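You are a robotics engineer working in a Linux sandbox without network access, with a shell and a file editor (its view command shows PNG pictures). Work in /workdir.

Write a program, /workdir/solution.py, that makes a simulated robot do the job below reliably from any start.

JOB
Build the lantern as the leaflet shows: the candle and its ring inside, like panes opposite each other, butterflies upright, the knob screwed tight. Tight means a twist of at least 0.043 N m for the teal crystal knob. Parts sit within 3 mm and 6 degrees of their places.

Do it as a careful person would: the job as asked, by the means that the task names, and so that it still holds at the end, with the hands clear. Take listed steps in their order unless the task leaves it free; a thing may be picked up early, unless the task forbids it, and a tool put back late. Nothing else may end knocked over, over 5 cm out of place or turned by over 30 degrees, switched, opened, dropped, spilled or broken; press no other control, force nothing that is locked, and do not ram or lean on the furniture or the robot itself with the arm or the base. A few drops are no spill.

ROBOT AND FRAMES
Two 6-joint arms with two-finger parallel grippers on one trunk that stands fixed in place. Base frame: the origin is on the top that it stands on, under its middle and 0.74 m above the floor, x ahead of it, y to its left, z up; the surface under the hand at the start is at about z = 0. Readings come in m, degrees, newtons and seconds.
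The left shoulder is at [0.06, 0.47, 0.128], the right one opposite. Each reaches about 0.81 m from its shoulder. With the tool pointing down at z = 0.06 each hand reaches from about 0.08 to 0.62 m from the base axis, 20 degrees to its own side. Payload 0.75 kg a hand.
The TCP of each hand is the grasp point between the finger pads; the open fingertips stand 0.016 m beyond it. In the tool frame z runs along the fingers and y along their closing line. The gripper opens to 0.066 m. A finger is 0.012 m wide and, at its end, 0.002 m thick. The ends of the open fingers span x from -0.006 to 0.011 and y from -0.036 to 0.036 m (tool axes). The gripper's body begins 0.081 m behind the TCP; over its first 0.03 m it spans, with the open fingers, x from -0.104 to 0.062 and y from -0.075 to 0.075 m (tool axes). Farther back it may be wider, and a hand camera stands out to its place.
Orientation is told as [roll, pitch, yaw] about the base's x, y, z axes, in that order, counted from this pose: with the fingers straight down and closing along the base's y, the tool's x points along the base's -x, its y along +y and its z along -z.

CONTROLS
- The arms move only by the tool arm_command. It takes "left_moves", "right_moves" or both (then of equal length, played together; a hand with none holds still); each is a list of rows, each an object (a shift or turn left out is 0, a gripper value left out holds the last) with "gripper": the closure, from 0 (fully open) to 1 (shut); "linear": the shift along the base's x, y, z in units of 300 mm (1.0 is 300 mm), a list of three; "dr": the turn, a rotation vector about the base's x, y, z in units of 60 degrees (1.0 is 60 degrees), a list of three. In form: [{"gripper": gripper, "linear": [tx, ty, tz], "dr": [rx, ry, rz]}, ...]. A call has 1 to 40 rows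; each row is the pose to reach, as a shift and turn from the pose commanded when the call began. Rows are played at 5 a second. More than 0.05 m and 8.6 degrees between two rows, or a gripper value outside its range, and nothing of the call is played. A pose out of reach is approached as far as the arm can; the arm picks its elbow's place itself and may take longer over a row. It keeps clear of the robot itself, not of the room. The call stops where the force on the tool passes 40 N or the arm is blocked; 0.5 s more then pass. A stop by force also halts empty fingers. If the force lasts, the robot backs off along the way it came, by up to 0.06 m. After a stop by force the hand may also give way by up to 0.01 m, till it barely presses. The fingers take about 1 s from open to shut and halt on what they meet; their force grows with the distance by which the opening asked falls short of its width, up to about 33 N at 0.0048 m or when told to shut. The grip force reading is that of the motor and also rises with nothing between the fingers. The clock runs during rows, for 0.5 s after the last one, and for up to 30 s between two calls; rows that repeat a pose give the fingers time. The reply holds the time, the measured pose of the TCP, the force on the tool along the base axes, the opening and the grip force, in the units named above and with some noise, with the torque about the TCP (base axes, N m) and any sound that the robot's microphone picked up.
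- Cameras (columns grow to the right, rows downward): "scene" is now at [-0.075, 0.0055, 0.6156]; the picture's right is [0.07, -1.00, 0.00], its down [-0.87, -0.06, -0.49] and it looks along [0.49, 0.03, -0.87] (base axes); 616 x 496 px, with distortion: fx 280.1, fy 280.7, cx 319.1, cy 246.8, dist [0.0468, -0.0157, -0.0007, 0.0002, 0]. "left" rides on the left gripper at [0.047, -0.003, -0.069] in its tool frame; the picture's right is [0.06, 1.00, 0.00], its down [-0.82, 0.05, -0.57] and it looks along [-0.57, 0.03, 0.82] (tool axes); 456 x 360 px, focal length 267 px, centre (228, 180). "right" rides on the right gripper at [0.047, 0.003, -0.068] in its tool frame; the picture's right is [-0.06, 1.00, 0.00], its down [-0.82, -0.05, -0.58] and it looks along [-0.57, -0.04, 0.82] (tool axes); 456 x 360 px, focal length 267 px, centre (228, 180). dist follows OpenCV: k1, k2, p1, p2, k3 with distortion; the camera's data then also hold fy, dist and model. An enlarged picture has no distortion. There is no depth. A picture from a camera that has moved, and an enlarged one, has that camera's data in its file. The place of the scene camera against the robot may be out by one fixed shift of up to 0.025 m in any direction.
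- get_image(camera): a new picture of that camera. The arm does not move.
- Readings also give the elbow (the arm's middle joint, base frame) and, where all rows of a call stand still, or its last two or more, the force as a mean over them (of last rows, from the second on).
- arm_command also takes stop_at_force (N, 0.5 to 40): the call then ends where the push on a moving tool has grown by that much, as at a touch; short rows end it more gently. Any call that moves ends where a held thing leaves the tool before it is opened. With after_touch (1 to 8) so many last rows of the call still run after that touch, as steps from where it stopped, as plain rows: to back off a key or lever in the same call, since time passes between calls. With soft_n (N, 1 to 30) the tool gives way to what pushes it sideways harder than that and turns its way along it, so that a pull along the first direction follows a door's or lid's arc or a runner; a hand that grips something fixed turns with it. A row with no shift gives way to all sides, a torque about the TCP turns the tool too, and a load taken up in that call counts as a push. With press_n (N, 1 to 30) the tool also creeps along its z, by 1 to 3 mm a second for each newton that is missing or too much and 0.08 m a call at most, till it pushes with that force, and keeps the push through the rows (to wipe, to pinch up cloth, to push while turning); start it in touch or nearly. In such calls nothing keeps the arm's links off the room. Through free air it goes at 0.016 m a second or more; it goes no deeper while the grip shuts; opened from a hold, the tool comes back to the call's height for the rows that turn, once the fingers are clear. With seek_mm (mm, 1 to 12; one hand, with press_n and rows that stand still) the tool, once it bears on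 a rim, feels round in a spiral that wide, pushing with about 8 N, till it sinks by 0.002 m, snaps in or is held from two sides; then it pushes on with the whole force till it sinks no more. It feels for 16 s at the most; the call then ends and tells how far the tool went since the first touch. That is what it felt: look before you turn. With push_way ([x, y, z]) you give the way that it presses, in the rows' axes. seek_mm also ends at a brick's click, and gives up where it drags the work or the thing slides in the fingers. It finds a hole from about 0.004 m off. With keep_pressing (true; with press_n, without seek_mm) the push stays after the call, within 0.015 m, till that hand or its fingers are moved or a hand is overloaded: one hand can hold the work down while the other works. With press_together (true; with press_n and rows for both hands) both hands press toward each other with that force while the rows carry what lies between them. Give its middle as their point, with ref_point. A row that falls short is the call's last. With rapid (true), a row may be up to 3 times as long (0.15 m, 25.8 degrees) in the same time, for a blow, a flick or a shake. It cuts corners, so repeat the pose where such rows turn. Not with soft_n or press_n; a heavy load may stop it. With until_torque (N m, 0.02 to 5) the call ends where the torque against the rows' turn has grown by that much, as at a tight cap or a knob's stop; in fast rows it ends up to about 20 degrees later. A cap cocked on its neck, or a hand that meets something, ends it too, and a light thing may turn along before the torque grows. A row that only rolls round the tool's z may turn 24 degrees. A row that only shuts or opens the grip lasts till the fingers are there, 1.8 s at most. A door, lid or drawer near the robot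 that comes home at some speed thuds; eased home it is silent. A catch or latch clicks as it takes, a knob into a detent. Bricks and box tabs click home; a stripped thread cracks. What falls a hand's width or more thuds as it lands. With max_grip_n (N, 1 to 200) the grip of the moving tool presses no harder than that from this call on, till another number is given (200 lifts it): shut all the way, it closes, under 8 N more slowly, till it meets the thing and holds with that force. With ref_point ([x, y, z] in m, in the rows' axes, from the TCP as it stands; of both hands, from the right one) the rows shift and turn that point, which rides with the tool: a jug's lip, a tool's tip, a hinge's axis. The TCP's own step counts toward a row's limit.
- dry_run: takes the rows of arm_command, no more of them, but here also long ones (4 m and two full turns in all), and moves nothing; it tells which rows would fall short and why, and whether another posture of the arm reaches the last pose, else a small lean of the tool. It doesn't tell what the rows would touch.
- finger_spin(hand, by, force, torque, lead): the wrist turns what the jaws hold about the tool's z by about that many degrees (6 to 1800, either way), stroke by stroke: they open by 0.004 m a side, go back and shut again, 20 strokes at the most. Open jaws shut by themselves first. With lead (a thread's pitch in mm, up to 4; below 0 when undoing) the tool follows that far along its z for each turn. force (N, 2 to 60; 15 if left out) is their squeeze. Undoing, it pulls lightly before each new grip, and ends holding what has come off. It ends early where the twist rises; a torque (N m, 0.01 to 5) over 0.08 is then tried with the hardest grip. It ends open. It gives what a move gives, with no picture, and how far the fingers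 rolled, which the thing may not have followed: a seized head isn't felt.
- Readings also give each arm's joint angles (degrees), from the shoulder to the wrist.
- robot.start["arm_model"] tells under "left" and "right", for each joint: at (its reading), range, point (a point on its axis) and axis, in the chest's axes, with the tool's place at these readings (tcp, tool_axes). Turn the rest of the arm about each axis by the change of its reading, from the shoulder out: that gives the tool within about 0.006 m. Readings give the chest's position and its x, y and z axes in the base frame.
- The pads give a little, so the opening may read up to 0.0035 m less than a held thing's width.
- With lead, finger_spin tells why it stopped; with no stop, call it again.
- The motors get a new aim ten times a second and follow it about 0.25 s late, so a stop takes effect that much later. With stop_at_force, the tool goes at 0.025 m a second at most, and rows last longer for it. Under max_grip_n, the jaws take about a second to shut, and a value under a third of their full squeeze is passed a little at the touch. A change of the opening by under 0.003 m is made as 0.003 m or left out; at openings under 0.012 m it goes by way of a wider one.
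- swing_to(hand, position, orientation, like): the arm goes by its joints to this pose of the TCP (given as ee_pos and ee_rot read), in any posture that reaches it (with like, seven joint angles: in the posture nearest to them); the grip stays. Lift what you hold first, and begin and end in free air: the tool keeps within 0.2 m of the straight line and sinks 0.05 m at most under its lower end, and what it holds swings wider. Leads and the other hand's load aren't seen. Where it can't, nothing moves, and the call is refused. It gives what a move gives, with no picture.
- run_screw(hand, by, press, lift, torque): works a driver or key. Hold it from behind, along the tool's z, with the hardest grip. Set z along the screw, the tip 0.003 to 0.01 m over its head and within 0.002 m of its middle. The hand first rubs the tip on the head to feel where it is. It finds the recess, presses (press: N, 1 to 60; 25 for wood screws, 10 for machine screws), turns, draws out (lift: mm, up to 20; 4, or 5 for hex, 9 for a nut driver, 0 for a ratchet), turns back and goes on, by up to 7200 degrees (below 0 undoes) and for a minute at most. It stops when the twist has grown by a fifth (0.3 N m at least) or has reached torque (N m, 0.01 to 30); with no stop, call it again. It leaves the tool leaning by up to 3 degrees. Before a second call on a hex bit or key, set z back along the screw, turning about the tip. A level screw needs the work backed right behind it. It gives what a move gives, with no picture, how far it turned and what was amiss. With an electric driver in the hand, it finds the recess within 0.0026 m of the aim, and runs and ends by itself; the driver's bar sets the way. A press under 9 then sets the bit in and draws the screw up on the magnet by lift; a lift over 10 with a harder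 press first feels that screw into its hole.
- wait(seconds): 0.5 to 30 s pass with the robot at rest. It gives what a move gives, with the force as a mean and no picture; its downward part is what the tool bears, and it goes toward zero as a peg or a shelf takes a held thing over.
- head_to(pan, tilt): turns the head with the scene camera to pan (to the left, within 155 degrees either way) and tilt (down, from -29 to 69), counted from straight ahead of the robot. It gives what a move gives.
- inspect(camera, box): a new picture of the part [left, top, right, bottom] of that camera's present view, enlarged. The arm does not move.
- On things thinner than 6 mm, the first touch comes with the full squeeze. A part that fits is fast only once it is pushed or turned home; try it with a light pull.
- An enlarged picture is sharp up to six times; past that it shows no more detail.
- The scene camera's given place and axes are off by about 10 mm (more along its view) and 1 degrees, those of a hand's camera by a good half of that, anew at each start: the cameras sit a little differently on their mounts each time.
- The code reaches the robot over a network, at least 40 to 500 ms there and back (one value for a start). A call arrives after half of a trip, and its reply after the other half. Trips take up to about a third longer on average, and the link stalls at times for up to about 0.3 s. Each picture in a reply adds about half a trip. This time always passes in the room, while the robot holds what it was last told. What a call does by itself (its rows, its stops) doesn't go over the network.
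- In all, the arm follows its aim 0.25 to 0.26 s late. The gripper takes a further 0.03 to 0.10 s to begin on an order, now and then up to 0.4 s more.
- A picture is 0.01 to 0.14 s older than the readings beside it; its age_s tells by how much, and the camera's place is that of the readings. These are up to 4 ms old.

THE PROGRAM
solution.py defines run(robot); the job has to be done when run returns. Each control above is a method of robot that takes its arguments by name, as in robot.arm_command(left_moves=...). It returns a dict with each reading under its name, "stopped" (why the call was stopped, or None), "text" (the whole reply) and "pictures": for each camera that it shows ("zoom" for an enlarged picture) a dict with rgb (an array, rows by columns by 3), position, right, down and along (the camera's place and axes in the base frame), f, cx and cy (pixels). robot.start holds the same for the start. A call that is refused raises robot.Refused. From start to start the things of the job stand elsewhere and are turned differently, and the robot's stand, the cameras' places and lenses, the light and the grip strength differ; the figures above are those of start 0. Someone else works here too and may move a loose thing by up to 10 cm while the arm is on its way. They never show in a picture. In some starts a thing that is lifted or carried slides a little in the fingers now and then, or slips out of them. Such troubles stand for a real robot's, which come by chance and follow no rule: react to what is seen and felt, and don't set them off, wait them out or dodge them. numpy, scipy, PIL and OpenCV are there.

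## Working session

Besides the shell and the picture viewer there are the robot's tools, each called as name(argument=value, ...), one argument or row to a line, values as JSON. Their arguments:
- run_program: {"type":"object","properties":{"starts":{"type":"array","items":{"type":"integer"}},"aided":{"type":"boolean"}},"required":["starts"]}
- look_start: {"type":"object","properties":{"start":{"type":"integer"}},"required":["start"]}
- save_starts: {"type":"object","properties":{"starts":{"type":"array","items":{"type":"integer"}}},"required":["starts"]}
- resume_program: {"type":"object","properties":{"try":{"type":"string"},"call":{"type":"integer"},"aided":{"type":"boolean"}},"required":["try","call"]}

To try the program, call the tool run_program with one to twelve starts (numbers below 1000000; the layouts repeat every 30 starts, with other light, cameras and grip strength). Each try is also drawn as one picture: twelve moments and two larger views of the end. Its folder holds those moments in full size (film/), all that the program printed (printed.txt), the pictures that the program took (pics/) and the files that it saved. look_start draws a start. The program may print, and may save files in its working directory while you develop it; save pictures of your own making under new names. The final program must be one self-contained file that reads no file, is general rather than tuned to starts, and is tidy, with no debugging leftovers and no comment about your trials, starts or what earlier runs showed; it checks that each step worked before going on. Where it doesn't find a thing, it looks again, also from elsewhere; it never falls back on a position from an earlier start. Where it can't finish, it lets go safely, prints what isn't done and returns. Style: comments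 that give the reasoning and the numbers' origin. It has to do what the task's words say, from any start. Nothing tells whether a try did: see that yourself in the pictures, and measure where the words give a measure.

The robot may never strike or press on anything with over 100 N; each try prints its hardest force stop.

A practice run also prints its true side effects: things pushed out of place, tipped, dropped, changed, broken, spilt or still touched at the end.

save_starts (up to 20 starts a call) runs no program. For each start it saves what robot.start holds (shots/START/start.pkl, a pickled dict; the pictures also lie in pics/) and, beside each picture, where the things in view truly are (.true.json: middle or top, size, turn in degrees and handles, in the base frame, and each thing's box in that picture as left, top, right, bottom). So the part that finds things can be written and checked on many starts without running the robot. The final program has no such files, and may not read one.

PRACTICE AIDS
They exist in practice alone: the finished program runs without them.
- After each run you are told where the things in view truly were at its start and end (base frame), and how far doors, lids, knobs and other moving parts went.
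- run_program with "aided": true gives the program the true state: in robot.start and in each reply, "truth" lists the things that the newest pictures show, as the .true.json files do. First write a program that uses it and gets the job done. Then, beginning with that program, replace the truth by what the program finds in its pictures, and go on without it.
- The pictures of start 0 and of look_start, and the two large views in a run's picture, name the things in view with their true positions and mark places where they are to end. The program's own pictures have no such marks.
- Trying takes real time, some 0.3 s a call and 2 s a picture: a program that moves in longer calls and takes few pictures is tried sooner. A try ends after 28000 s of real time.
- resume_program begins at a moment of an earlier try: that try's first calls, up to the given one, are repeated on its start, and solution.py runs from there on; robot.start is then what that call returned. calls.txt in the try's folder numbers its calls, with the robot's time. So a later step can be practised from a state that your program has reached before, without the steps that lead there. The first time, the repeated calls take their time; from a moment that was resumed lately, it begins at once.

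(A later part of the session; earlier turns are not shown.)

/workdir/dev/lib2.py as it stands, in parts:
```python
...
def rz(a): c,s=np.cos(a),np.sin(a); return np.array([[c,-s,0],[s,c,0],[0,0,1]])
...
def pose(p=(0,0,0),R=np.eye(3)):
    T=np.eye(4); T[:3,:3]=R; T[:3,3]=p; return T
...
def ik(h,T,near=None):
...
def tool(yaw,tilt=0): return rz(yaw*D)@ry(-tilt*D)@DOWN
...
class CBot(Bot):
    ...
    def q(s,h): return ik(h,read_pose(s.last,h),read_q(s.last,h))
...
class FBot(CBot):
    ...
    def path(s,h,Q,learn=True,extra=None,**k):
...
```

```bash
cd /workdir && cat dev/basefit0.py dev/cal0.py dev/ctl0.py && cat exp/e8.py && cat /tmp/tab.txt
```

```text
from lib0 import *
from scipy.ndimage import map_coordinates, gaussian_filter
from scipy.optimize import least_squares
def proj(p,T,X):
    x=X@T[:3,:3].T+T[:3,3]; return np.c_[p['cx']+p['f']*x[:,0]/x[:,2],p['cy']+p['f']*x[:,1]/x[:,2]]-0.5
def square(c,a,n,z=0,m=0.8):
    P=[];Tn=[]
    for k in range(4):
        R=rz(k*np.pi/2)
        for t in np.linspace(-m,m,n): P.append(R@[a,a*t,0]+[c[0],c[1],z]); Tn.append(R@[0,1,0])
    return np.array(P),np.array(Tn)
def fitbase(p,T0):
    rgb=p['rgb'].astype(float); g=gaussian_filter(rgb.min(2),0.8)
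    P,Tn=square((0,0),0.057,25,m=0.95)
    # coarse: 2D search
    best=None
    for yaw in np.arange(-6,7,2):
      for sc in (0.94,0.97,1,1.03,1.06):
        T=T0@pose(R=rz(yaw*D)); T[:3,3]*=sc
        a=proj(p,T,P*0.95);b=proj(p,T,P*1.05)
        sh=np.stack(np.meshgrid(np.arange(-60,61,3),np.arange(-60,61,3)),-1).reshape(-1,1,2)
        f=lambda u: g[np.clip((u+sh)[...,1].astype(int),0,g.shape[0]-1),np.clip((u+sh)[...,0].astype(int),0,g.shape[1]-1)]
        s=np.clip(f(a)-f(b),-50,50).mean(1); k=s.argmax()
        if best is None or s[k]>best[0]: best=(s[k],T,sh[k,0])
    _,T,sh=best; uv=proj(p,T,P)+sh
    mk=lambda x:T@pose(x[:3],rexp(x[3:]))
    T=mk(least_squares(lambda x:(proj(p,mk(x),P)-uv).ravel(),np.zeros(6)).x)
    for w in (8,4,2):
        u=proj(p,T,P); t=proj(p,T,P*1.001)-u; e=proj(p,T,P+Tn*1e-4)-u; n=np.c_[-e[:,1],e[:,0]]; n/=np.linalg.norm(n,axis=1)[:,None]; n*=np.sign((n*t).sum(1))[:,None]
        s=np.arange(-w,w+.01,0.1); pts=u[:,None]+n[:,None]*s[None,:,None]
        pr=map_coordinates(g,[pts[...,1],pts[...,0]],order=3,mode='nearest'); d=-np.gradient(pr,axis=1); k=d.argmax(1); good=d.max(1)>1
        m=u+n*s[k][:,None]
        o=least_squares(lambda x:((proj(p,mk(x),P)-m)*n).sum(1)[good],np.zeros(6),loss='cauchy',f_scale=0.3); T=mk(o.x)
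    return T,np.median(np.abs(o.fun)),good.mean()
from scipy.ndimage import map_coordinates, gaussian_filter
from scipy.optimize import least_squares
def grav(q):
    T=fk('right',q);J=fk('right',q,True); com=-T[:3,2]*0.11
    th=-(J[2]+np.cross(J[3:].T,com)[:,2])
    s1=np.sin(q[1]+AU)*LU; s2=np.sin(q[1]+q[2])*LF
    return th*0.9+np.array([0,s1*1.31+s2*.4,s2*.4,0,0,0])
PRI=np.r_[[1.5*D]*6,[2*D]*6,[.007]*3,[.7*D]*3,[.003]*3,[.4*D]*3]
def true_tool(h,q,x):
    return pose(SH[h]+x[18:21],rexp(x[21:24]))@pose(-SH[h])@fk(h,q+x[:6]+x[6:12]*grav(q))
def true_cam(h,q,x): return true_tool(h,q,x)@CAM[h]@pose(x[12:15],rexp(x[15:18]))
X4=np.array([[1,1,0],[1,-1,0],[-1,-1,0],[-1,1,0]])*0.057
HOME={'left':pose([0.25,0.3,0.25],tool(-30)),'right':pose([0.25,-0.33,0.25],tool(30))}
class CBot(Bot):
    def __init__(s,robot):
        super().__init__(robot); s.x={h:np.zeros(24) for h in SH}; s.views=[]
    def q(s,h): return ik(h,read_pose(s.last,h),read_q(s.last,h))
    def now(s,h): return true_tool(h,s.q(h),s.x[h])
    def toread(s,h,T):
        A=T.copy()
        for i in range(3): A=A@inv(true_tool(h,ik(h,A),s.x[h]))@T
        return A
    def see(s,h,P,z,tag=''):
        if h=='scene':
            p=s.zoom_at(h,P,z); p['T']=campose(p)
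        else:
            T=true_cam(h,s.q(h),s.x[h]); x=inv(T)@np.r_[P,1]; w=228/z;hh=180/z
            u=np.clip(228+266.8*x[0]/x[2],w,456-w); v=np.clip(180+266.8*x[1]/x[2],hh,360-hh)
            p=s.zoom(h,[u-w,v-hh,u+w,v+hh]) if z>1 else s.pic(h); p['T']=T
        p['tag']=tag; p['tools']={k:s.now(k) for k in SH}; p['h']=h; p['truth']=s.truth; s.views.append(p); return p
    def calibrate(s,h,B,n=10):
        rng=np.random.default_rng(1); Ts=[]; rad=-62 if h=='left' else 58; obs=[]
        for y in np.linspace(-150,150,n):
            for k in range(500):
                T=view_pose(h,B[:3,3],rad+y,rng.uniform(-50,25),rng.uniform(0.2,0.3))
                if ok(h,T) and T[2,3]>0.185 and T[0,3]<B[0,3]+0.04: Ts.append(T); break
        for T in Ts:
            s.jmove(h,ik(h,T)); p=s.zoom_at(h,B[:3,3],1.6)
            M,e,g=fitbase(p,inv(campose(p))@B)
            if e<0.25 and g>0.7: obs.append((s.q(h),p,proj(p,M,X4)))
        o=least_squares(lambda x:np.r_[np.concatenate([(proj(p,inv(true_cam(h,q,x*PRI))@B,X4)-u).ravel() for q,p,u in obs])/0.35,x],np.zeros(24))
        s.x[h]=o.x*PRI; print('cal',h,len(obs),o.fun[:-24].std(),np.round(o.x,1))
    def err(s,h,T):
        N=s.now(h); return np.r_[T[:3,3]-N[:3,3],rlog(T[:3,:3]@N[:3,:3].T)]
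    def nudge(s,h,e,**k):
        C=s.cmd[h]; return s.line(h,pose(C[:3,3]+e[:3],rexp(e[3:])@C[:3,:3]),**k)
    def far(s,h,T,**k): return s.jmove(h,ik(h,s.toread(h,T)),**k)
    def go(s,h,T,n=4,tol=0.0008,step=0.02,v=False,**k):
        for i in range(n):
            e=s.err(h,T)
            if np.linalg.norm(e[:3])<tol and np.linalg.norm(e[3:])<0.5*D: break
            s.nudge(h,e*(1 if i<2 else 0.7),step=step,**k)
            if v: print('   ',fe(s.err(h,T)))
        return s.err(h,T)
    def grip(s,h,w,**k): return s.rows(h,[s.cmd[h]],grip=float(np.clip(1-w/0.066,0,1)),**k)
    def save(s): pickle.dump(dict(x=s.x,views=s.views,log=s.log),open('state.pkl','wb'))
    def thing(s,name,near=None):
        t=[t for t in s.truth if name in t['name']]
        if not t: return None
        return t[0] if near is None else min(t,key=lambda t:np.linalg.norm(np.array(t['centre'][:2])-near[:2]))
def fe(e): return '%5.1f %5.1f %5.1f | %5.2f %5.2f %5.2f'%(*(e[:3]*1e3),*(e[3:]/D))
def up(T,z): return pose(T[:3,3]+[0,0,z],T[:3,:3])
class FBot(CBot):
    def __init__(s,robot,prev=None):
        super().__init__(robot)
        s.bias={h:np.zeros(6) for h in SH}; s.w={h:1.0 for h in SH}
        if prev:
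            import glob
            st=pickle.load(open(glob.glob('/workdir/runs/%03d_*'%prev)[0]+'/state.pkl','rb')); s.x=st['x']
            if 'bias' in st: s.bias=st['bias']; s.cmd=st['cmd']; s.w=st['w']
    def save(s): pickle.dump(dict(x=s.x,views=s.views,log=s.log,bias=s.bias,cmd=s.cmd,w=s.w),open('state.pkl','wb'))
    def lag(s,h,q,d):
        l=-d*np.array([.1,0,.3,.15,.15,.1])*D
        l[1]=(1-d[1])/2*s.w[h]*(0.9+2.2*abs(grav(q)[1]))*D
        return l+s.bias[h]
    def path(s,h,Q,learn=True,extra=None,**k):
        q0=s.q(h); prev=q0; Ts=[]
        for q in Q:
            d=np.clip((q-prev)/(0.08*D),-1,1); prev=q
            Ts.append(fk(h,q-s.lag(h,q,d)+(0 if extra is None else extra)))
        out=[]; C=s.cmd[h]
        for T in Ts:
            v=rlog(T[:3,:3]@C[:3,:3].T); dd=T[:3,3]-C[:3,3]; n=int(max(np.linalg.norm(dd)/0.048,np.linalg.norm(v)/D/8.4))+1
            out+=[pose(C[:3,3]+dd*t,rexp(v*t)@C[:3,:3]) for t in np.arange(1,n+1)/n]; C=T
        r=s.rows(h,out,**k)
        if learn:
            e=s.q(h)-Q[-1]; g=np.where(np.abs(e)>0.5*D,0.8,0.4)
            if d[1]<-0.5: s.w[h]=np.clip(s.w[h]+g[1]*e[1]/(2.2*D),0.5,1.8); e[1]*=0
            s.bias[h]+=g*e
        return r
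    def lin(s,h,T,step=0.02,**k):
        C=s.now(h); v=rlog(T[:3,:3]@C[:3,:3].T); d=T[:3,3]-C[:3,3]; n=int(max(np.linalg.norm(d)/step,np.linalg.norm(v)/D/7))+1
        return s.path(h,[ik(h,s.toread(h,pose(C[:3,3]+d*t,rexp(v*t)@C[:3,:3]))) for t in np.arange(1,n+1)/n],**k)
    def go(s,h,T,n=4,tol=0.0008,v=False,**k):
        for i in range(n):
            e=s.err(h,T)
            if np.linalg.norm(e[:3]*[1,1,.5])<tol and np.linalg.norm(e[3:])<0.5*D: break
            s.lin(h,T,**k)
            if v: print('   ',fe(s.err(h,T)),np.round(s.bias[h]/D,2),round(s.w[h],2))
        return s.err(h,T)
    def base(s,h,B,z=1.6):
        p=s.see(h,B[:3,3],z,'base'); M,e,g=fitbase(p,inv(p['T'])@B); u=proj(p,M,X4)
        o=least_squares(lambda x:(proj(p,inv(p['T'])@B@pose([x[0],x[1],0],rz(x[2])),X4)-u).ravel(),np.zeros(3)); x=o.x
        B=B@pose([x[0],x[1],0],rz(x[2])); print('base',h,B[:3,3],np.arctan2(B[1,0],B[0,0])/D,e,g,o.fun.std()); return B
    def st(s,h,T,tag=''):
        r=s.last; snd=[l for l in r['text'].split('\n') if not l.startswith(('left','right','time','chest'))]
        print('  ',tag,fe(s.err(h,T)),'lag',np.round((s.q(h)-ik(h,s.cmd[h])-s.bias[h])/D,2),r[h+'_contact_force'],r[h+'_opening'],snd)
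def tr(b,name,near=None):
    b.pic('scene'); t=b.thing(name,near); print('TRUE',name,t and (t['centre'],t['yaw'],t['tilt'],t['foot_top_z']))
def pick(b,h,G,P,w,app=0.06,lift=0.05):
    b.lin(h,up(G,app+0.04),step=0.03,grip=1-w/0.066); b.go(h,up(G,app),n=2); b.go(h,up(G,0.006),n=2); e=b.go(h,G,n=3); b.grip(h,0); b.st(h,G,'grip'); Hd=inv(b.now(h))@P
    b.lin(h,up(G,0.025),step=0.005,learn=False); b.lin(h,up(G,lift)); return Hd
def put(b,h,Hd,S,depth,w,app=0.04,step=3,out=0.08):
    T=S@inv(Hd); b.go(h,up(T,app),n=2); b.go(h,up(T,0.008),n=2); print('  hover',fe(b.go(h,up(T,0.003),tol=0.0005,n=8)))
    z=0; zs=[]
    while z>-depth*1e3-3:
        b.lin(h,up(T,z*1e-3),learn=False,step=0.005); e=b.err(h,T); zs.append('%d:%.1f(%.1f %.1f)'%(z,-e[2]*1e3,e[0]*1e3,e[1]*1e3))
        if -e[2]*1e3-z>6: break
        z-=3 if z>-9 or z<-depth*1e3+step else step
    print('  ',*zs)
    if w is None: b.lin(h,up(T,0.02),step=0.005,learn=False); return
    b.grip(h,w); b.lin(h,up(b.now(h),out),step=0.01)
def run(robot):
  b=FBot(robot,13); h='left'; o='right'
  try:
    B=pose([0.2992,-0.0521,0.028],rz(15.2*D))
    b.lin(o,up(b.now(o),0.06)); b.far(o,HOME[o])
    b.lin(h,pose([0.24,0.02,0.21],tool(-60,15)))
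    G=pose([0.231,0.196,0.05],tool(-60,20))
    Hd=pick(b,h,G,pose([0.231,0.196,0.008]),0.066,0.11,0.16); b.see(h,G[:3,3],1,'candle')
    put(b,h,Hd,pose(B[:3,3]+[0,0,0.006],rz(-15*D)),0.006,0.055,0.13,out=0.14); tr(b,'candle')
    b.far(h,HOME[h])
    G=pose([0.217,0.022,0.0265],tool(105,0))
    Hd=pick(b,o,G,pose([0.217,0.022,0.008]),0.062,0.12,0.16); b.see(o,G[:3,3],1,'ring')
    put(b,o,Hd,pose(B[:3,3]+[0,0,0.053],rz(-45*D)),0.047,0.062,0.085,10,out=0.14); tr(b,'ring'); tr(b,'cream')
    b.far(o,HOME[o])
    for x,c in ((0.349,(1,-1)),(0.397,(-1,-1)),(0.445,(1,1))):
        G=pose([x,0.09,0.122],tool(0,20)); Hd=pick(b,h,G,pose([x,0.09,0.017]),0.04,0.06,0.1)
        S=B@pose([c[0]*0.044,c[1]*0.044,0],rz(-90*D))
        if c==(1,1):
            for d in ((1.5,0),(0,2),(-2.5,0),(0,-3.5)):
                print('offset',d); put(b,h,Hd,S@pose([d[0]*1e-3,d[1]*1e-3,0]),0.013,None,0.03); tr(b,'base')
        put(b,h,Hd,S,0.013,0.04,0.08); tr(b,'lantern post',S[:3,3])
    b.far(h,HOME[h])
  finally: b.save()
== 0 cam [-0.075   0.0055  0.6156] 280.1 (496, 616, 3) radial [3.7, 60.9] L 266.8 (360, 456, 3) None sh [0.06, 0.47, 0.0] [0.06, -0.47, 0.0] [-0.0001, -0.0, 0.128]
     butterfly pane [0.299, -0.19, 0.066] [0.078, 0.003, 0.104] -90.0 2
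     butterfly pane [0.347, -0.19, 0.066] [0.078, 0.003, 0.104] -90.0 2
     cream votive candle [0.205, 0.137, 0.045] [0.038, 0.038, 0.073] -117.0 0
     gold candle ring [0.165, -0.215, 0.014] [0.048, 0.048, 0.012] 45.0 0
     green project board [0.323, -0.035, 0.004] [0.64, 0.32, 0.008] -90.0 0
     lantern base [0.418, -0.017, 0.021] [0.114, 0.114, 0.026] 2.0 0
     lantern post [0.301, 0.09, 0.082] [0.016, 0.016, 0.129] -90.0 0
     lantern post [0.349, 0.09, 0.082] [0.016, 0.016, 0.129] -90.0 0
     lantern post [0.397, 0.09, 0.082] [0.016, 0.016, 0.129] -90.0 0
     lantern post [0.445, 0.09, 0.082] [0.016, 0.016, 0.129] -90.0 0
     lantern roof [0.365, 0.233, 0.033] [0.114, 0.114, 0.05] -126.0 0
     pane rack [0.373, -0.19, 0.02] [0.1, 0.19, 0.024] -90.0 0
     post rack [0.373, 0.09, 0.019] [0.05, 0.19, 0.022] -90.0 0
     teal crystal knob [0.338, -0.324, 0.022] [0.027, 0.027, 0.034] -18.0 90
     teal pane [0.395, -0.19, 0.066] [0.078, 0.003, 0.104] -90.0 2
     teal pane [0.443, -0.19, 0.066] [0.078, 0.003, 0.104] -90.0 2
== 1 cam [-0.098  -0.0257  0.9905] 640.9 (496, 616, 3) radial None L 266.8 (360, 456, 3) None sh [0.06, 0.47, 0.0] [0.06, -0.47, 0.0] [-0.0001, -0.0001, 0.128]
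     butterfly pane [0.199, -0.19, 0.066] [0.078, 0.003, 0.104] -90.0 2
     butterfly pane [0.247, -0.19, 0.066] [0.078, 0.003, 0.104] -90.0 2
     cream votive candle [0.096, 0.1, 0.045] [0.038, 0.038, 0.073] -79.0 0
     gold candle ring [0.102, -0.108, 0.014] [0.048, 0.048, 0.012] 4.0 0
     green project board [0.223, -0.035, 0.004] [0.64, 0.32, 0.008] -90.0 0
     lantern base [0.247, -0.047, 0.021] [0.114, 0.114, 0.026] -43.0 0
     lantern post [0.201, 0.09, 0.082] [0.016, 0.016, 0.129] -90.0 0
     lantern post [0.249, 0.09, 0.082] [0.016, 0.016, 0.129] -90.0 0
     lantern post [0.297, 0.09, 0.082] [0.016, 0.016, 0.129] -90.0 0
     lantern post [0.345, 0.09, 0.082] [0.016, 0.016, 0.129] -90.0 0
     lantern roof [0.247, 0.281, 0.033] [0.114, 0.114, 0.05] -23.0 0
     leaflet [0.49, -0.035, 0.133] [0.42, 0.193, 0.265] -90.0 0
     post rack [0.273, 0.09, 0.019] [0.05, 0.19, 0.022] -90.0 0
     teal crystal knob [0.223, -0.278, 0.022] [0.027, 0.027, 0.034] -45.0 90
     teal pane [0.295, -0.19, 0.066] [0.078, 0.003, 0.104] -90.0 2
     teal pane [0.343, -0.19, 0.066] [0.078, 0.003, 0.104] -90.0 2
== 2 cam [-0.1657  0.5539  0.6259] 583.1 (496, 616, 3) radial None L 266.8 (360, 456, 3) None sh [0.06, 0.47, 0.0] [0.06, -0.47, 0.0] [0.0001, 0.0, 0.128]
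     butterfly pane [0.199, -0.19, 0.066] [0.078, 0.003, 0.104] -90.0 2
     butterfly pane [0.247, -0.19, 0.066] [0.078, 0.003, 0.104] -90.0 2
     cream votive candle [0.077, 0.131, 0.045] [0.038, 0.038, 0.073] -152.0 0
     gold candle ring [0.108, -0.21, 0.014] [0.048, 0.048, 0.012] 157.0 0
     lantern base [0.245, -0.033, 0.021] [0.114, 0.114, 0.026] 150.0 0
     lantern post [0.201, 0.09, 0.082] [0.016, 0.016, 0.129] -90.0 0
     lantern post [0.249, 0.09, 0.082] [0.016, 0.016, 0.129] -90.0 0
     lantern post [0.297, 0.09, 0.082] [0.016, 0.016, 0.129] -90.0 0
     lantern post [0.345, 0.09, 0.082] [0.016, 0.016, 0.129] -90.0 0
     lantern roof [0.211, 0.247, 0.033] [0.114, 0.114, 0.05] 102.0 0
     leaflet [0.49, -0.035, 0.133] [0.42, 0.193, 0.265] -90.0 0
     pane rack [0.273, -0.19, 0.02] [0.1, 0.19, 0.024] -90.0 0
     post rack [0.273, 0.09, 0.019] [0.05, 0.19, 0.022] -90.0 0
     teal crystal knob [0.265, -0.287, 0.022] [0.027, 0.027, 0.034] -62.0 90
     teal pane [0.295, -0.19, 0.066] [0.078, 0.003, 0.104] -90.0 2
     teal pane [0.343, -0.19, 0.066] [0.078, 0.003, 0.104] -90.0 2
== 3 cam [-0.1864  0.7496  0.8825] 682.2 (496, 616, 3) radial None L 266.8 (360, 456, 3) None sh [0.06, 0.47, 0.0] [0.06, -0.47, 0.0] [0.0, 0.0002, 0.128]
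     butterfly pane [0.199, -0.19, 0.066] [0.078, 0.003, 0.104] -90.0 2
     butterfly pane [0.247, -0.19, 0.066] [0.078, 0.003, 0.104] -90.0 2
     cream votive candle [0.165, 0.183, 0.045] [0.038, 0.038, 0.073] 66.0 0
     gold candle ring [0.101, -0.055, 0.014] [0.048, 0.048, 0.012] 170.0 0
     lantern base [0.253, -0.034, 0.021] [0.114, 0.114, 0.026] -92.0 0
     lantern roof [0.273, 0.207, 0.033] [0.114, 0.114, 0.05] -90.0 0
     leaflet [0.497, -0.023, 0.133] [0.42, 0.193, 0.265] -90.0 0
     pane rack [0.273, -0.19, 0.02] [0.1, 0.19, 0.024] -90.0 0
     post rack [0.273, 0.09, 0.019] [0.05, 0.19, 0.022] -90.0 0
     teal crystal knob [0.079, -0.261, 0.022] [0.027, 0.027, 0.034] 75.0 90
     teal pane [0.295, -0.19, 0.066] [0.078, 0.003, 0.104] -90.0 2
     teal pane [0.343, -0.19, 0.066] [0.078, 0.003, 0.104] -90.0 2
< truncated lines 244-517 >
... radial None L 266.8 (360, 456, 3) None sh [0.06, 0.47, 0.0] [0.06, -0.47, 0.0] [0.0, 0.0001, 0.1281]
     butterfly pane [0.199, -0.19, 0.066] [0.078, 0.003, 0.104] -90.0 2
     butterfly pane [0.247, -0.19, 0.066] [0.078, 0.003, 0.104] -90.0 2
     cream votive candle [0.157, 0.229, 0.045] [0.038, 0.038, 0.073] 108.0 0
     gold candle ring [0.089, -0.233, 0.014] [0.048, 0.048, 0.012] -177.0 0
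     lantern base [0.245, -0.03, 0.021] [0.114, 0.114, 0.026] -153.0 0
     lantern roof [0.329, 0.266, 0.033] [0.114, 0.114, 0.05] 75.0 0
     leaflet [0.49, -0.035, 0.133] [0.42, 0.193, 0.265] -90.0 0
     pane rack [0.273, -0.19, 0.02] [0.1, 0.19, 0.024] -90.0 0
     post rack [0.273, 0.09, 0.019] [0.05, 0.19, 0.022] -90.0 0
     teal crystal knob [0.255, -0.275, 0.022] [0.027, 0.027, 0.034] 106.0 90
     teal pane [0.295, -0.19, 0.066] [0.078, 0.003, 0.104] -90.0 2
     teal pane [0.343, -0.19, 0.066] [0.078, 0.003, 0.104] -90.0 2
== 26 cam [-0.2757  0.555   0.4827] 676.5 (496, 616, 3) radial None L 266.8 (360, 456, 3) None sh [0.06, 0.47, 0.0] [0.06, -0.47, 0.0] [-0.0001, 0.0, 0.1283]
     butterfly pane [0.199, -0.19, 0.066] [0.078, 0.003, 0.104] -90.0 2
     butterfly pane [0.247, -0.19, 0.066] [0.078, 0.003, 0.104] -90.0 2
     cream votive candle [0.118, 0.08, 0.045] [0.038, 0.038, 0.073] -90.0 0
     gold candle ring [0.114, -0.233, 0.014] [0.048, 0.048, 0.012] -26.0 0
     green project board [0.223, -0.035, 0.004] [0.64, 0.32, 0.008] -90.0 0
     lantern base [0.251, -0.022, 0.021] [0.114, 0.114, 0.026] 70.0 0
     lantern roof [0.2, 0.23, 0.033] [0.114, 0.114, 0.05] 98.0 0
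     pane rack [0.273, -0.19, 0.02] [0.1, 0.19, 0.024] -90.0 0
     post rack [0.273, 0.09, 0.019] [0.05, 0.19, 0.022] -90.0 0
     teal crystal knob [0.264, -0.367, 0.015] [0.027, 0.027, 0.034] -123.0 100
     teal pane [0.295, -0.19, 0.066] [0.078, 0.003, 0.104] -90.0 2
     teal pane [0.343, -0.19, 0.066] [0.078, 0.003, 0.104] -90.0 2
== 27 cam [-0.1657  0.4774  0.7302] 630.0 (496, 616, 3) radial None L 266.8 (360, 456, 3) None sh [0.06, 0.47, 0.0] [0.06, -0.47, 0.0] [-0.0002, 0.0, 0.1279]
     butterfly pane [0.199, -0.19, 0.066] [0.078, 0.003, 0.104] -90.0 2
     butterfly pane [0.247, -0.19, 0.066] [0.078, 0.003, 0.104] -90.0 2
     cream votive candle [0.124, 0.215, 0.045] [0.038, 0.038, 0.073] -21.0 0
     gold candle ring [0.129, -0.219, 0.014] [0.048, 0.048, 0.012] -61.0 0
     lantern base [0.217, -0.019, 0.021] [0.114, 0.114, 0.026] -77.0 0
     lantern roof [0.285, 0.274, 0.033] [0.114, 0.114, 0.05] 117.0 0
     leaflet [0.5, -0.02, 0.133] [0.42, 0.193, 0.265] -89.0 0
     pane rack [0.273, -0.19, 0.02] [0.1, 0.19, 0.024] -90.0 0
     post rack [0.273, 0.09, 0.019] [0.05, 0.19, 0.022] -90.0 0
     teal crystal knob [0.201, -0.332, 0.022] [0.027, 0.027, 0.034] 93.0 90
     teal pane [0.295, -0.19, 0.066] [0.078, 0.003, 0.104] -90.0 2
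     teal pane [0.343, -0.19, 0.066] [0.078, 0.003, 0.104] -90.0 2
== 28 cam [0.0927 0.0504 0.9409] 620.5 (496, 616, 3) radial None L 266.8 (360, 456, 3) None sh [0.06, 0.47, 0.0] [0.06, -0.47, 0.0] [-0.0001, 0.0, 0.128]
     butterfly pane [0.295, -0.211, 0.066] [0.078, 0.003, 0.104] -90.0 2
     butterfly pane [0.343, -0.211, 0.066] [0.078, 0.003, 0.104] -90.0 2
     cream votive candle [0.204, 0.156, 0.045] [0.038, 0.038, 0.073] -93.0 0
     gold candle ring [0.206, -0.177, 0.014] [0.048, 0.048, 0.012] -167.0 0
     green project board [0.32, -0.056, 0.004] [0.64, 0.32, 0.008] -90.0 0
     lantern base [0.325, -0.075, 0.021] [0.114, 0.114, 0.026] 8.0 0
     lantern roof [0.326, 0.201, 0.033] [0.114, 0.114, 0.05] -7.0 0
     leaflet [0.59, -0.035, 0.133] [0.42, 0.193, 0.265] -90.0 0
     post rack [0.371, 0.068, 0.019] [0.05, 0.19, 0.022] -90.0 0
     teal crystal knob [0.345, -0.35, 0.022] [0.027, 0.027, 0.034] 161.0 90
     teal pane [0.391, -0.212, 0.066] [0.078, 0.003, 0.104] -90.0 2
     teal pane [0.439, -0.212, 0.066] [0.078, 0.003, 0.104] -90.0 2
== 29 cam [ 0.1253 -0.1447  0.9184] 644.2 (496, 616, 3) radial None L 266.8 (360, 456, 3) None sh [0.06, 0.47, 0.0] [0.06, -0.47, 0.0] [0.0001, -0.0001, 0.1282]
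     butterfly pane [0.299, -0.19, 0.066] [0.078, 0.003, 0.104] -90.0 2
     butterfly pane [0.347, -0.19, 0.066] [0.078, 0.003, 0.104] -90.0 2
     cream votive candle [0.129, 0.082, 0.037] [0.038, 0.038, 0.073] -79.0 0
     gold candle ring [0.205, -0.164, 0.014] [0.048, 0.048, 0.012] 169.0 0
     green project board [0.323, -0.035, 0.004] [0.64, 0.32, 0.008] -90.0 0
     lantern base [0.33, -0.065, 0.021] [0.114, 0.114, 0.026] 176.0 0
     lantern roof [0.326, 0.22, 0.033] [0.114, 0.114, 0.05] 141.0 0
     pane rack [0.373, -0.19, 0.02] [0.1, 0.19, 0.024] -90.0 0
     post rack [0.373, 0.09, 0.019] [0.05, 0.19, 0.022] -90.0 0
     teal crystal knob [0.312, -0.281, 0.022] [0.027, 0.027, 0.034] -70.0 90
     teal pane [0.395, -0.19, 0.066] [0.078, 0.003, 0.104] -90.0 2
     teal pane [0.443, -0.19, 0.066] [0.078, 0.003, 0.104] -90.0 2
== 30 cam [0.0797 0.7192 0.3855] 682.2 (496, 616, 3) radial None L 266.8 (360, 456, 3) None sh [0.06, 0.47, 0.0] [0.06, -0.47, 0.0] [0.0, -0.0001, 0.128]
     butterfly pane [0.299, -0.19, 0.066] [0.078, 0.003, 0.104] -90.0 2
     butterfly pane [0.347, -0.19, 0.066] [0.078, 0.003, 0.104] -90.0 2
     cream votive candle [0.205, 0.137, 0.045] [0.038, 0.038, 0.073] -117.0 0
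     green project board [0.323, -0.035, 0.004] [0.64, 0.32, 0.008] -90.0 0
     lantern base [0.418, -0.017, 0.021] [0.114, 0.114, 0.026] 2.0 0
     lantern roof [0.365, 0.233, 0.033] [0.114, 0.114, 0.05] -126.0 0
     leaflet [0.594, -0.025, 0.133] [0.42, 0.193, 0.265] -90.0 0
     pane rack [0.373, -0.19, 0.02] [0.1, 0.19, 0.024] -90.0 0
     post rack [0.373, 0.09, 0.019] [0.05, 0.19, 0.022] -90.0 0
     teal crystal knob [0.338, -0.324, 0.022] [0.027, 0.027, 0.034] -18.0 90
     teal pane [0.395, -0.19, 0.066] [0.078, 0.003, 0.104] -90.0 2
     teal pane [0.443, -0.19, 0.066] [0.078, 0.003, 0.104] -90.0 2
== 31 cam [-0.0791 -0.3925  0.8567] 579.5 (496, 616, 3) radial None L 266.8 (360, 456, 3) None sh [0.06, 0.47, 0.0] [0.06, -0.47, 0.0] [0.0001, 0.0, 0.1278]
     butterfly pane [0.199, -0.19, 0.066] [0.078, 0.003, 0.104] -90.0 2
     butterfly pane [0.247, -0.19, 0.066] [0.078, 0.003, 0.104] -90.0 2
     cream votive candle [0.096, 0.1, 0.045] [0.038, 0.038, 0.073] -79.0 0
     gold candle ring [0.102, -0.108, 0.014] [0.048, 0.048, 0.012] 4.0 0
     green project board [0.223, -0.035, 0.004] [0.64, 0.32, 0.008] -90.0 0
     lantern base [0.247, -0.047, 0.021] [0.114, 0.114, 0.026] -43.0 0
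     lantern roof [0.247, 0.281, 0.033] [0.114, 0.114, 0.05] -23.0 0
     leaflet [0.49, -0.035, 0.133] [0.42, 0.193, 0.265] -90.0 0
     post rack [0.273, 0.09, 0.019] [0.05, 0.19, 0.022] -90.0 0
     teal crystal knob [0.223, -0.278, 0.022] [0.027, 0.027, 0.034] -45.0 90
     teal pane [0.295, -0.19, 0.066] [0.078, 0.003, 0.104] -90.0 2
     teal pane [0.343, -0.19, 0.066] [0.078, 0.003, 0.104] -90.0 2
== 32 cam [-0.2152  0.0954  1.2477] 682.2 (496, 616, 3) radial None L 266.8 (360, 456, 3) None sh [0.06, 0.47, 0.0] [0.06, -0.47, 0.0] [-0.0001, -0.0002, 0.1279]
     butterfly pane [0.199, -0.19, 0.066] [0.078, 0.003, 0.104] -90.0 2
     butterfly pane [0.247, -0.19, 0.066] [0.078, 0.003, 0.104] -90.0 2
     cream votive candle [0.077, 0.131, 0.045] [0.038, 0.038, 0.073] -152.0 0
     gold candle ring [0.108, -0.21, 0.014] [0.048, 0.048, 0.012] 157.0 0
     green project board [0.223, -0.035, 0.004] [0.64, 0.32, 0.008] -90.0 0
     lantern base [0.245, -0.033, 0.021] [0.114, 0.114, 0.026] 150.0 0
     lantern roof [0.211, 0.247, 0.033] [0.114, 0.114, 0.05] 102.0 0
     leaflet [0.49, -0.035, 0.133] [0.42, 0.193, 0.265] -90.0 0
     post rack [0.273, 0.09, 0.019] [0.05, 0.19, 0.022] -90.0 0
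     teal crystal knob [0.265, -0.287, 0.022] [0.027, 0.027, 0.034] -62.0 90
     teal pane [0.295, -0.19, 0.066] [0.078, 0.003, 0.104] -90.0 2
     teal pane [0.343, -0.19, 0.066] [0.078, 0.003, 0.104] -90.0 2
== 33 cam [-0.477   0.693   0.7072] 682.2 (496, 616, 3) radial None L 266.8 (360, 456, 3) None sh [0.06, 0.47, 0.0] [0.06, -0.47, 0.0] [0.0001, -0.0, 0.1279]
     butterfly pane [0.199, -0.19, 0.066] [0.078, 0.003, 0.104] -90.0 2
     butterfly pane [0.247, -0.19, 0.066] [0.078, 0.003, 0.104] -90.0 2
     cream votive candle [0.165, 0.183, 0.045] [0.038, 0.038, 0.073] 66.0 0
     gold candle ring [0.101, -0.055, 0.014] [0.048, 0.048, 0.012] 170.0 0
     lantern base [0.253, -0.034, 0.021] [0.114, 0.114, 0.026] -92.0 0
     lantern roof [0.273, 0.207, 0.033] [0.114, 0.114, 0.05] -90.0 0
     leaflet [0.497, -0.023, 0.133] [0.42, 0.193, 0.265] -90.0 0
     pane rack [0.273, -0.19, 0.02] [0.1, 0.19, 0.024] -90.0 0
     post rack [0.273, 0.09, 0.019] [0.05, 0.19, 0.022] -90.0 0
     teal crystal knob [0.079, -0.261, 0.022] [0.027, 0.027, 0.034] 75.0 90
     teal pane [0.295, -0.19, 0.066] [0.078, 0.003, 0.104] -90.0 2
     teal pane [0.343, -0.19, 0.066] [0.078, 0.003, 0.104] -90.0 2
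== 34 cam [-0.1037  0.11    0.9231] 658.1 (496, 616, 3) radial None L 266.8 (360, 456, 3) None sh [0.06, 0.47, 0.0] [0.06, -0.47, 0.0] [0.0001, -0.0003, 0.128]
     butterfly pane [0.199, -0.19, 0.066] [0.078, 0.003, 0.104] -90.0 2
     butterfly pane [0.247, -0.19, 0.066] [0.078, 0.003, 0.104] -90.0 2
     cream votive candle [0.001, 0.1, 0.037] [0.038, 0.038, 0.073] 22.0 0
     gold candle ring [0.104, -0.048, 0.014] [0.048, 0.048, 0.012] -153.0 0
     lantern base [0.287, -0.057, 0.021] [0.114, 0.114, 0.026] -168.0 0
     lantern roof [0.347, 0.27, 0.033] [0.114, 0.114, 0.05] -129.0 0
     leaflet [0.49, -0.035, 0.133] [0.42, 0.193, 0.265] -90.0 0
     pane rack [0.273, -0.19, 0.02] [0.1, 0.19, 0.024] -90.0 0
     post rack [0.273, 0.09, 0.019] [0.05, 0.19, 0.022] -90.0 0
     teal crystal knob [0.231, -0.325, 0.022] [0.027, 0.027, 0.034] -87.0 90
     teal pane [0.295, -0.19, 0.066] [0.078, 0.003, 0.104] -90.0 2
     teal pane [0.343, -0.19, 0.066] [0.078, 0.003, 0.104] -90.0 2
== 35 cam [-0.3814  0.6745  1.4277] 682.2 (496, 616, 3) radial None L 266.8 (360, 456, 3) None sh [0.06, 0.47, 0.0] [0.06, -0.47, 0.0] [0.0, -0.0003, 0.1279]
     butterfly pane [0.249, -0.19, 0.066] [0.078, 0.003, 0.104] -90.0 2
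     butterfly pane [0.297, -0.19, 0.066] [0.078, 0.003, 0.104] -90.0 2
     cream votive candle [0.145, 0.094, 0.045] [0.038, 0.038, 0.073] 103.0 0
     gold candle ring [0.12, -0.191, 0.014] [0.048, 0.048, 0.012] 120.0 0
     green project board [0.273, -0.035, 0.004] [0.64, 0.32, 0.008] -90.0 0
     lantern base [0.346, -0.035, 0.021] [0.114, 0.114, 0.026] -43.0 0
     lantern roof [0.295, 0.237, 0.033] [0.114, 0.114, 0.05] 71.0 0
     pane rack [0.323, -0.19, 0.02] [0.1, 0.19, 0.024] -90.0 0
     post rack [0.323, 0.09, 0.019] [0.05, 0.19, 0.022] -90.0 0
     teal crystal knob [0.226, -0.378, 0.013] [0.027, 0.027, 0.034] -52.0 79
     teal pane [0.345, -0.19, 0.066] [0.078, 0.003, 0.104] -90.0 2
     teal pane [0.393, -0.19, 0.066] [0.078, 0.003, 0.104] -90.0 2
== 36 cam [-0.2554 -0.4727  0.5718] 600.8 (496, 616, 3) radial None L 266.8 (360, 456, 3) None sh [0.06, 0.47, 0.0] [0.06, -0.47, 0.0] [-0.0, 0.0001, 0.1282]
     butterfly pane [0.199, -0.19, 0.066] [0.078, 0.003, 0.104] -90.0 2
     butterfly pane [0.247, -0.19, 0.066] [0.078, 0.003, 0.104] -90.0 2
     cream votive candle [0.143, 0.113, 0.045] [0.038, 0.038, 0.073] -9.0 0
     gold candle ring [0.145, -0.045, 0.014] [0.048, 0.048, 0.012] -23.0 0
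     lantern base [0.301, -0.018, 0.021] [0.114, 0.114, 0.026] -96.0 0
     lantern roof [0.262, 0.301, 0.032] [0.114, 0.114, 0.05] 165.0 6
     leaflet [0.499, 0.067, 0.133] [0.42, 0.193, 0.265] -90.0 0
     pane rack [0.273, -0.19, 0.02] [0.1, 0.19, 0.024] -90.0 0
     post rack [0.273, 0.09, 0.019] [0.05, 0.19, 0.022] -90.0 0
     teal crystal knob [0.144, -0.26, 0.022] [0.027, 0.027, 0.034] -130.0 90
     teal pane [0.295, -0.19, 0.066] [0.078, 0.003, 0.104] -90.0 2
     teal pane [0.343, -0.19, 0.066] [0.078, 0.003, 0.104] -90.0 2
== 37 cam [-0.1823  0.5068  0.6649] 631.6 (496, 616, 3) radial None L 266.8 (360, 456, 3) None sh [0.06, 0.47, 0.0] [0.06, -0.47, 0.0] [0.0001, -0.0001, 0.1281]
     butterfly pane [0.249, -0.19, 0.066] [0.078, 0.003, 0.104] -90.0 2
     butterfly pane [0.297, -0.19, 0.066] [0.078, 0.003, 0.104] -90.0 2
     cream votive candle [0.17, 0.186, 0.045] [0.038, 0.038, 0.073] -141.0 0
     gold candle ring [0.135, -0.165, 0.014] [0.048, 0.048, 0.012] -43.0 0
     green project board [0.273, -0.035, 0.004] [0.64, 0.32, 0.008] -90.0 0
     lantern base [0.352, -0.04, 0.021] [0.114, 0.114, 0.026] -66.0 0
     lantern roof [0.279, 0.283, 0.033] [0.114, 0.114, 0.05] 13.0 0
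     leaflet [0.541, -0.026, 0.133] [0.42, 0.193, 0.265] -90.0 0
     post rack [0.323, 0.09, 0.019] [0.05, 0.19, 0.022] -90.0 0
     teal crystal knob [0.138, -0.343, 0.022] [0.027, 0.027, 0.034] -69.0 90
     teal pane [0.345, -0.19, 0.066] [0.078, 0.003, 0.104] -90.0 2
     teal pane [0.393, -0.19, 0.066] [0.078, 0.003, 0.104] -90.0 2
== 38 cam [-0.2326 -0.4931  0.5886] 631.8 (496, 616, 3) radial None L 266.8 (360, 456, 3) None sh [0.06, 0.47, 0.0] [0.06, -0.47, 0.0] [-0.0, -0.0001, 0.1281]
     butterfly pane [0.249, -0.19, 0.066] [0.078, 0.003, 0.104] -90.0 2
     butterfly pane [0.297, -0.19, 0.066] [0.078, 0.003, 0.104] -90.0 2
     cream votive candle [0.093, 0.05, 0.037] [0.038, 0.038, 0.073] -55.0 0
     gold candle ring [0.153, -0.194, 0.014] [0.048, 0.048, 0.012] -153.0 0
     green project board [0.273, -0.035, 0.004] [0.64, 0.32, 0.008] -90.0 0
     lantern base [0.314, -0.042, 0.021] [0.114, 0.114, 0.026] 136.0 0
     lantern roof [0.348, 0.272, 0.033] [0.114, 0.114, 0.05] 36.0 0
     pane rack [0.323, -0.19, 0.02] [0.1, 0.19, 0.024] -90.0 0
     post rack [0.323, 0.09, 0.019] [0.05, 0.19, 0.022] -90.0 0
     teal crystal knob [0.262, -0.304, 0.022] [0.027, 0.027, 0.034] -104.0 90
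     teal pane [0.345, -0.19, 0.066] [0.078, 0.003, 0.104] -90.0 2
     teal pane [0.393, -0.19, 0.066] [0.078, 0.003, 0.104] -90.0 2
== 39 cam [-0.1263  0.3629  0.7771] 654.3 (496, 616, 3) radial None L 266.8 (360, 456, 3) None sh [0.06, 0.47, 0.0] [0.06, -0.47, 0.0] [-0.0, -0.0, 0.1281]
     butterfly pane [0.199, -0.19, 0.066] [0.078, 0.003, 0.104] -90.0 2
     butterfly pane [0.247, -0.19, 0.066] [0.078, 0.003, 0.104] -90.0 2
     cream votive candle [0.119, 0.192, 0.045] [0.038, 0.038, 0.073] 54.0 0
     gold candle ring [0.124, -0.189, 0.014] [0.048, 0.048, 0.012] -80.0 0
     lantern base [0.286, -0.029, 0.021] [0.114, 0.114, 0.026] 22.0 0
     lantern roof [0.273, 0.207, 0.033] [0.114, 0.114, 0.05] -90.0 0
     leaflet [0.49, -0.035, 0.133] [0.42, 0.193, 0.265] -90.0 0
     pane rack [0.273, -0.19, 0.02] [0.1, 0.19, 0.024] -90.0 0
     post rack [0.273, 0.09, 0.019] [0.05, 0.19, 0.022] -90.0 0
     teal crystal knob [0.257, -0.327, 0.022] [0.027, 0.027, 0.034] -49.0 90
     teal pane [0.295, -0.19, 0.066] [0.078, 0.003, 0.104] -90.0 2
     teal pane [0.343, -0.19, 0.066] [0.078, 0.003, 0.104] -90.0 2
```

View /workdir/start0/pics/000_scene.png

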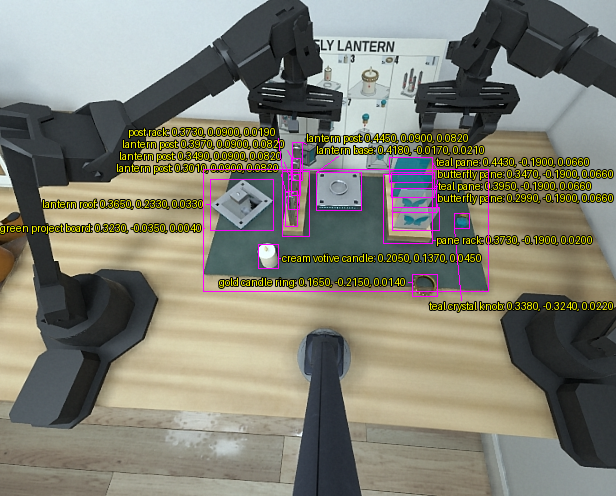

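```bash
cd /workdir && tail -5 runs/014_start22/calls.txt && ls runs/014_start22 && cat runs/014_start22/printed.txt | tail -30; cat dev/sv.py dev/mont.py dev/meas.py; cat shots/0/pics/000_scene.true.json | head -c 2500
```

```text
289 314.8 s arm_command
290 315.6 s arm_command
291 316.9 s arm_command
292 318.5 s arm_command
293 320.0 s arm_command
calls.txt
film
film.png
pics
printed.txt
solution.py
state.pkl
   grip   1.6  -0.7   0.1 | -0.12 -0.15 -0.38 lag [ 0.1  -0.04 -0.22  0.3   0.09 -0.33] [0.8, 6.2, 8.9] 0.0465 []
  hover  -0.3  -0.2   0.4 | -0.25 -0.02  0.10
   0:-2.1(-1.2 0.8) -3:-3.6(-0.9 0.2) -6:-6.2(-0.8 0.1) -9:-9.9(-0.3 -0.7) -19:-20.8(-0.3 -0.7) -29:-30.5(0.2 0.4) -39:-35.4(0.0 -1.2) -42:-35.5(0.0 -1.5)
TRUE ring ([0.298, -0.051, 0.04], 92.0, 0, [0.034, 0.046])
TRUE cream ([0.298, -0.051, 0.064], -23.0, 0, [0.028, 0.101])
   grip   0.7  -1.5  -3.3 | -0.22 -0.24  0.15 lag [ 0.12  2.04  0.17 -0.33  0.04  0.56] [1.5, -5.1, 0.4] 0.0152 []
Traceback (most recent call last):
  File "solution.py", line 272, in run
    put(b,h,Hd,S,0.013,0.04,0.08); tr(b,'lantern post',S[:3,3])
    ~~~^^^^^^^^^^^^^^^^^^^^^^^^^^
  File "solution.py", line 243, in put
    T=S@inv(Hd); b.go(h,up(T,app),n=2); b.go(h,up(T,0.008),n=2); print('  hover',fe(b.go(h,up(T,0.003),tol=0.0005,n=8)))
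                 ~~~~^^^^^^^^^^^^^^^^^
  File "solution.py", line 227, in go
    s.lin(h,T,**k)
    ~~~~~^^^^^^^^^
  File "solution.py", line 222, in lin
    return s.path(h,[ik(h,s.toread(h,pose(C[:3,3]+d*t,rexp(v*t)@C[:3,:3]))) for t in np.arange(1,n+1)/n],**k)
                          ~~~~~~~~^^^^^^^^^^^^^^^^^^^^^^^^^^^^^^^^^^^^^^^^
  File "solution.py", line 150, in toread
    for i in range(3): A=A@inv(true_tool(h,ik(h,A),s.x[h]))@T
                               ~~~~~~~~~^^^^^^^^^^^^^^^^^^
  File "solution.py", line 139, in true_tool
    return pose(SH[h]+x[18:21],rexp(x[21:24]))@pose(-SH[h])@fk(h,q+x[:6]+x[6:12]*grav(q))
                                                                 ~^~~~~~
TypeError: unsupported operand type(s) for +: 'NoneType' and 'float'
import sys,pickle; sys.path.insert(0,'/workdir/dev')
from mont import *
import glob
d=glob.glob('/workdir/runs/%03d_*'%int(sys.argv[1]))[0]
V=pickle.load(open(d+'/state.pkl','rb'))['views']
idx=eval(sys.argv[2]) if len(sys.argv)>2 else range(len(V))
montage([V[i]['rgb'][...,::-1] for i in idx],4 if max(V[i]['rgb'].shape[1] for i in idx)<500 else 3,'/workdir/view/m1.png',[f"{i} {V[i]['tag']}" for i in idx])
import sys,cv2,numpy as np
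def montage(ims,cols,out,labels=None,scale=1):
    h=max(i.shape[0] for i in ims); w=max(i.shape[1] for i in ims)
    rows=(len(ims)+cols-1)//cols
    M=np.zeros((rows*h,cols*w,3),np.uint8)
    for k,i in enumerate(ims):
        r,c=divmod(k,cols); M[r*h:r*h+i.shape[0],c*w:c*w+i.shape[1]]=i
        if labels: cv2.putText(M,str(labels[k]),(c*w+4,r*h+18),0,0.6,(0,255,255),2)
    if scale!=1: M=cv2.resize(M,None,fx=scale,fy=scale,interpolation=cv2.INTER_AREA if scale<1 else cv2.INTER_CUBIC)
    cv2.imwrite(out,M)
if __name__=='__main__':
    out=sys.argv[1]; cols=int(sys.argv[2]); sc=float(sys.argv[3]); fs=sys.argv[4:]
    montage([cv2.imread(f) for f in fs],cols,out,['/'.join(f.replace('/pics','').split('/')[-2:])[-22:-4] for f in fs],sc)
import sys,glob; sys.path.insert(0,'/workdir/dev')
from lib1 import *
from mont import montage
def load(n): return pickle.load(open(glob.glob('/workdir/runs/%03d_*'%n)[0]+'/state.pkl','rb'))
def ray(p,u,v): return p['T'][:3,3],p['T'][:3,:3]@[(u+.5-p['cx'])/p['f'],(v+.5-p['cy'])/p['f'],1]
def bp(p,u,v,ax,val):
    o,d=ray(p,u,v); return np.round((o+d*(val-o[ax])/d[ax])*1e3,1)
def rect(p,M,half,n=440,grid=0.005):
    # picture rectified on the xy plane of frame M, with grid ticks
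    g=np.linspace(-half,half,n); X=np.stack(np.meshgrid(g,-g),-1).reshape(-1,2); X=np.c_[X,np.zeros(len(X))]
    u=proj(p,inv(p['T'])@M,X).reshape(n,n,2).astype(np.float32)
    im=cv2.remap(np.ascontiguousarray(p['rgb'][...,::-1]),u[...,0],u[...,1],cv2.INTER_CUBIC); o=im.copy()
    for t in np.arange(-int(half/grid),int(half/grid)+1)*grid:
        k=int(round((t+half)/2/half*(n-1))); cv2.line(o,(k,0),(k,n),(0,0,255)); cv2.line(o,(0,k),(n,k),(0,0,255))
    im=cv2.addWeighted(im,.75,o,.25,0)
    for t in np.arange(-int(half/grid),int(half/grid)+1)*grid:
        k=int(round((t+half)/2/half*(n-1))); cv2.putText(im,'%g'%round(t*1e3,1),(k-6,n-4),0,.33,(255,0,255)); cv2.putText(im,'%g'%round(-t*1e3,1),(0,k+3),0,.33,(255,0,255))
    return im
{"time_s": 0.0, "things": [{"name": "lantern base", "centre": [0.418, -0.017, 0.021], "size": [0.114, 0.114, 0.026], "yaw": 2.0, "tilt": 0, "foot_top_z": [0.008, 0.034], "box": [316, 172, 361, 210]}, {"name": "cream votive candle", "centre": [0.205, 0.137, 0.045], "size": [0.038, 0.038, 0.073], "yaw": -117.0, "tilt": 0, "foot_top_z": [0.008, 0.081], "box": [258, 244, 278, 268]}, {"name": "gold candle ring", "centre": [0.165, -0.215, 0.014], "size": [0.048, 0.048, 0.012], "yaw": 45.0, "tilt": 0, "foot_top_z": [0.008, 0.02], "box": [412, 274, 437, 296]}, {"name": "lantern post", "centre": [0.301, 0.09, 0.082], "size": [0.016, 0.016, 0.129], "yaw": -90.0, "tilt": 0, "foot_top_z": [0.017, 0.146], "box": [285, 191, 297, 226]}, {"name": "butterfly pane", "centre": [0.299, -0.19, 0.066], "size": [0.078, 0.003, 0.104], "yaw": -90.0, "tilt": 2, "foot_top_z": [0.014, 0.118], "box": [392, 207, 439, 230]}, {"name": "lantern post", "centre": [0.349, 0.09, 0.082], "size": [0.016, 0.016, 0.129], "yaw": -90.0, "tilt": 0, "foot_top_z": [0.017, 0.146], "box":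 [288, 174, 299, 209]}, {"name": "teal pane", "centre": [0.395, -0.19, 0.066], "size": [0.078, 0.003, 0.104], "yaw": -90.0, "tilt": 2, "foot_top_z": [0.014, 0.118], "box": [391, 172, 434, 197]}, {"name": "lantern post", "centre": [0.397, 0.09, 0.082], "size": [0.016, 0.016, 0.129], "yaw": -90.0, "tilt": 0, "foot_top_z": [0.017, 0.146], "box": [291, 158, 300, 195]}, {"name": "butterfly pane", "centre": [0.347, -0.19, 0.066], "size": [0.078, 0.003, 0.104], "yaw": -90.0, "tilt": 2, "foot_top_z": [0.014, 0.118], "box": [392, 188, 436, 212]}, {"name": "lantern post", "centre": [0.445, 0.09, 0.082], "size": [0.016, 0.016, 0.129], "yaw": -90.0, "tilt": 0, "foot_top_z": [0.017, 0.146], "box": [292, 142, 302, 180]}, {"name": "teal pane", "centre": [0.443, -0.19, 0.066], "size": [0.078, 0.003, 0.104], "yaw": -90.0, "tilt": 2, "foot_top_z": [0.014, 0.118], "box": [389, 157, 432, 182]}, {"name": "lantern roof", "centre": [0.365, 0.233, 0.033], "size": [0.114, 0.114, 0.05], "yaw": -126.0, "tilt": 0, "foot_top_z": [0.008, 0.058], "box": [210, 179, 273, 230]}, {"name": "teal crystal knob", "centre": [0.338, -0.324, 0.022], "size": [0.027, 0.027, 0.034], "yaw": -18.0, "tilt": 90, "foot_top_z": [0.008, 0.035], "box": [454, 213, 469, 228]}, {"name": "post rack", "centre": [0.373, 0.09, 0.019], "size": [0.05, 0.19, 0.022], "yaw": -90.0, "tilt": 0, "foot_top_z": [0.008, 0.03], "box": [282, 171, 309, 236]}, {"name": "pane rack", "centre": [
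```

```bash
cd /workdir && cat > /tmp/r1.py <<'E'
import sys; sys.path.insert(0,'/workdir/dev')
from lib2 import *
for bx,by in ((0.2992,-0.0521),(0.24,-0.04),(0.2,-0.03)):
  B=pose([bx,by,0.028],rz(15.2*D))
  for c in ((1,-1),(-1,-1),(1,1),(-1,1)):
    S=B@pose([c[0]*0.044,c[1]*0.044,0])
    out=[]
    for tilt in (0,20,35,45,60):
        T=pose(S[:3,3]+[0,0,0.105+0.03],tool(-75,tilt)); q=ik('left',T)
        out.append('-' if q is None else '%d'%(q[2]/D))
    print(bx,c,S[:3,3],out)
E
python /tmp/r1.py; python dev/sv.py 14 "[0,1]"
```

```text
0.2992 (1, -1) [ 0.3532 -0.083   0.028 ] ['-', '23', '59', '72', '86']
0.2992 (-1, -1) [ 0.2683 -0.1061  0.028 ] ['-', '38', '66', '78', '92']
0.2992 (1, 1) [0.3301 0.0019 0.028 ] ['38', '71', '88', '97', '108']
0.2992 (-1, 1) [ 0.2452 -0.0212  0.028 ] ['47', '77', '93', '102', '114']
0.24 (1, -1) [ 0.294  -0.0709  0.028 ] ['-', '52', '74', '85', '98']
0.24 (-1, -1) [ 0.2091 -0.094   0.028 ] ['-', '55', '76', '87', '100']
0.24 (1, 1) [0.2709 0.014  0.028 ] ['58', '83', '98', '107', '118']
0.24 (-1, 1) [ 0.186  -0.0091  0.028 ] ['61', '85', '100', '109', '120']
0.2 (1, -1) [ 0.254  -0.0609  0.028 ] ['-', '63', '82', '92', '104']
0.2 (-1, -1) [ 0.1691 -0.084   0.028 ] ['-', '63', '82', '92', '104']
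0.2 (1, 1) [0.2309 0.024  0.028 ] ['68', '90', '104', '113', '124']
0.2 (-1, 1) [0.146  0.0009 0.028 ] ['68', '90', '105', '113', '124']
```

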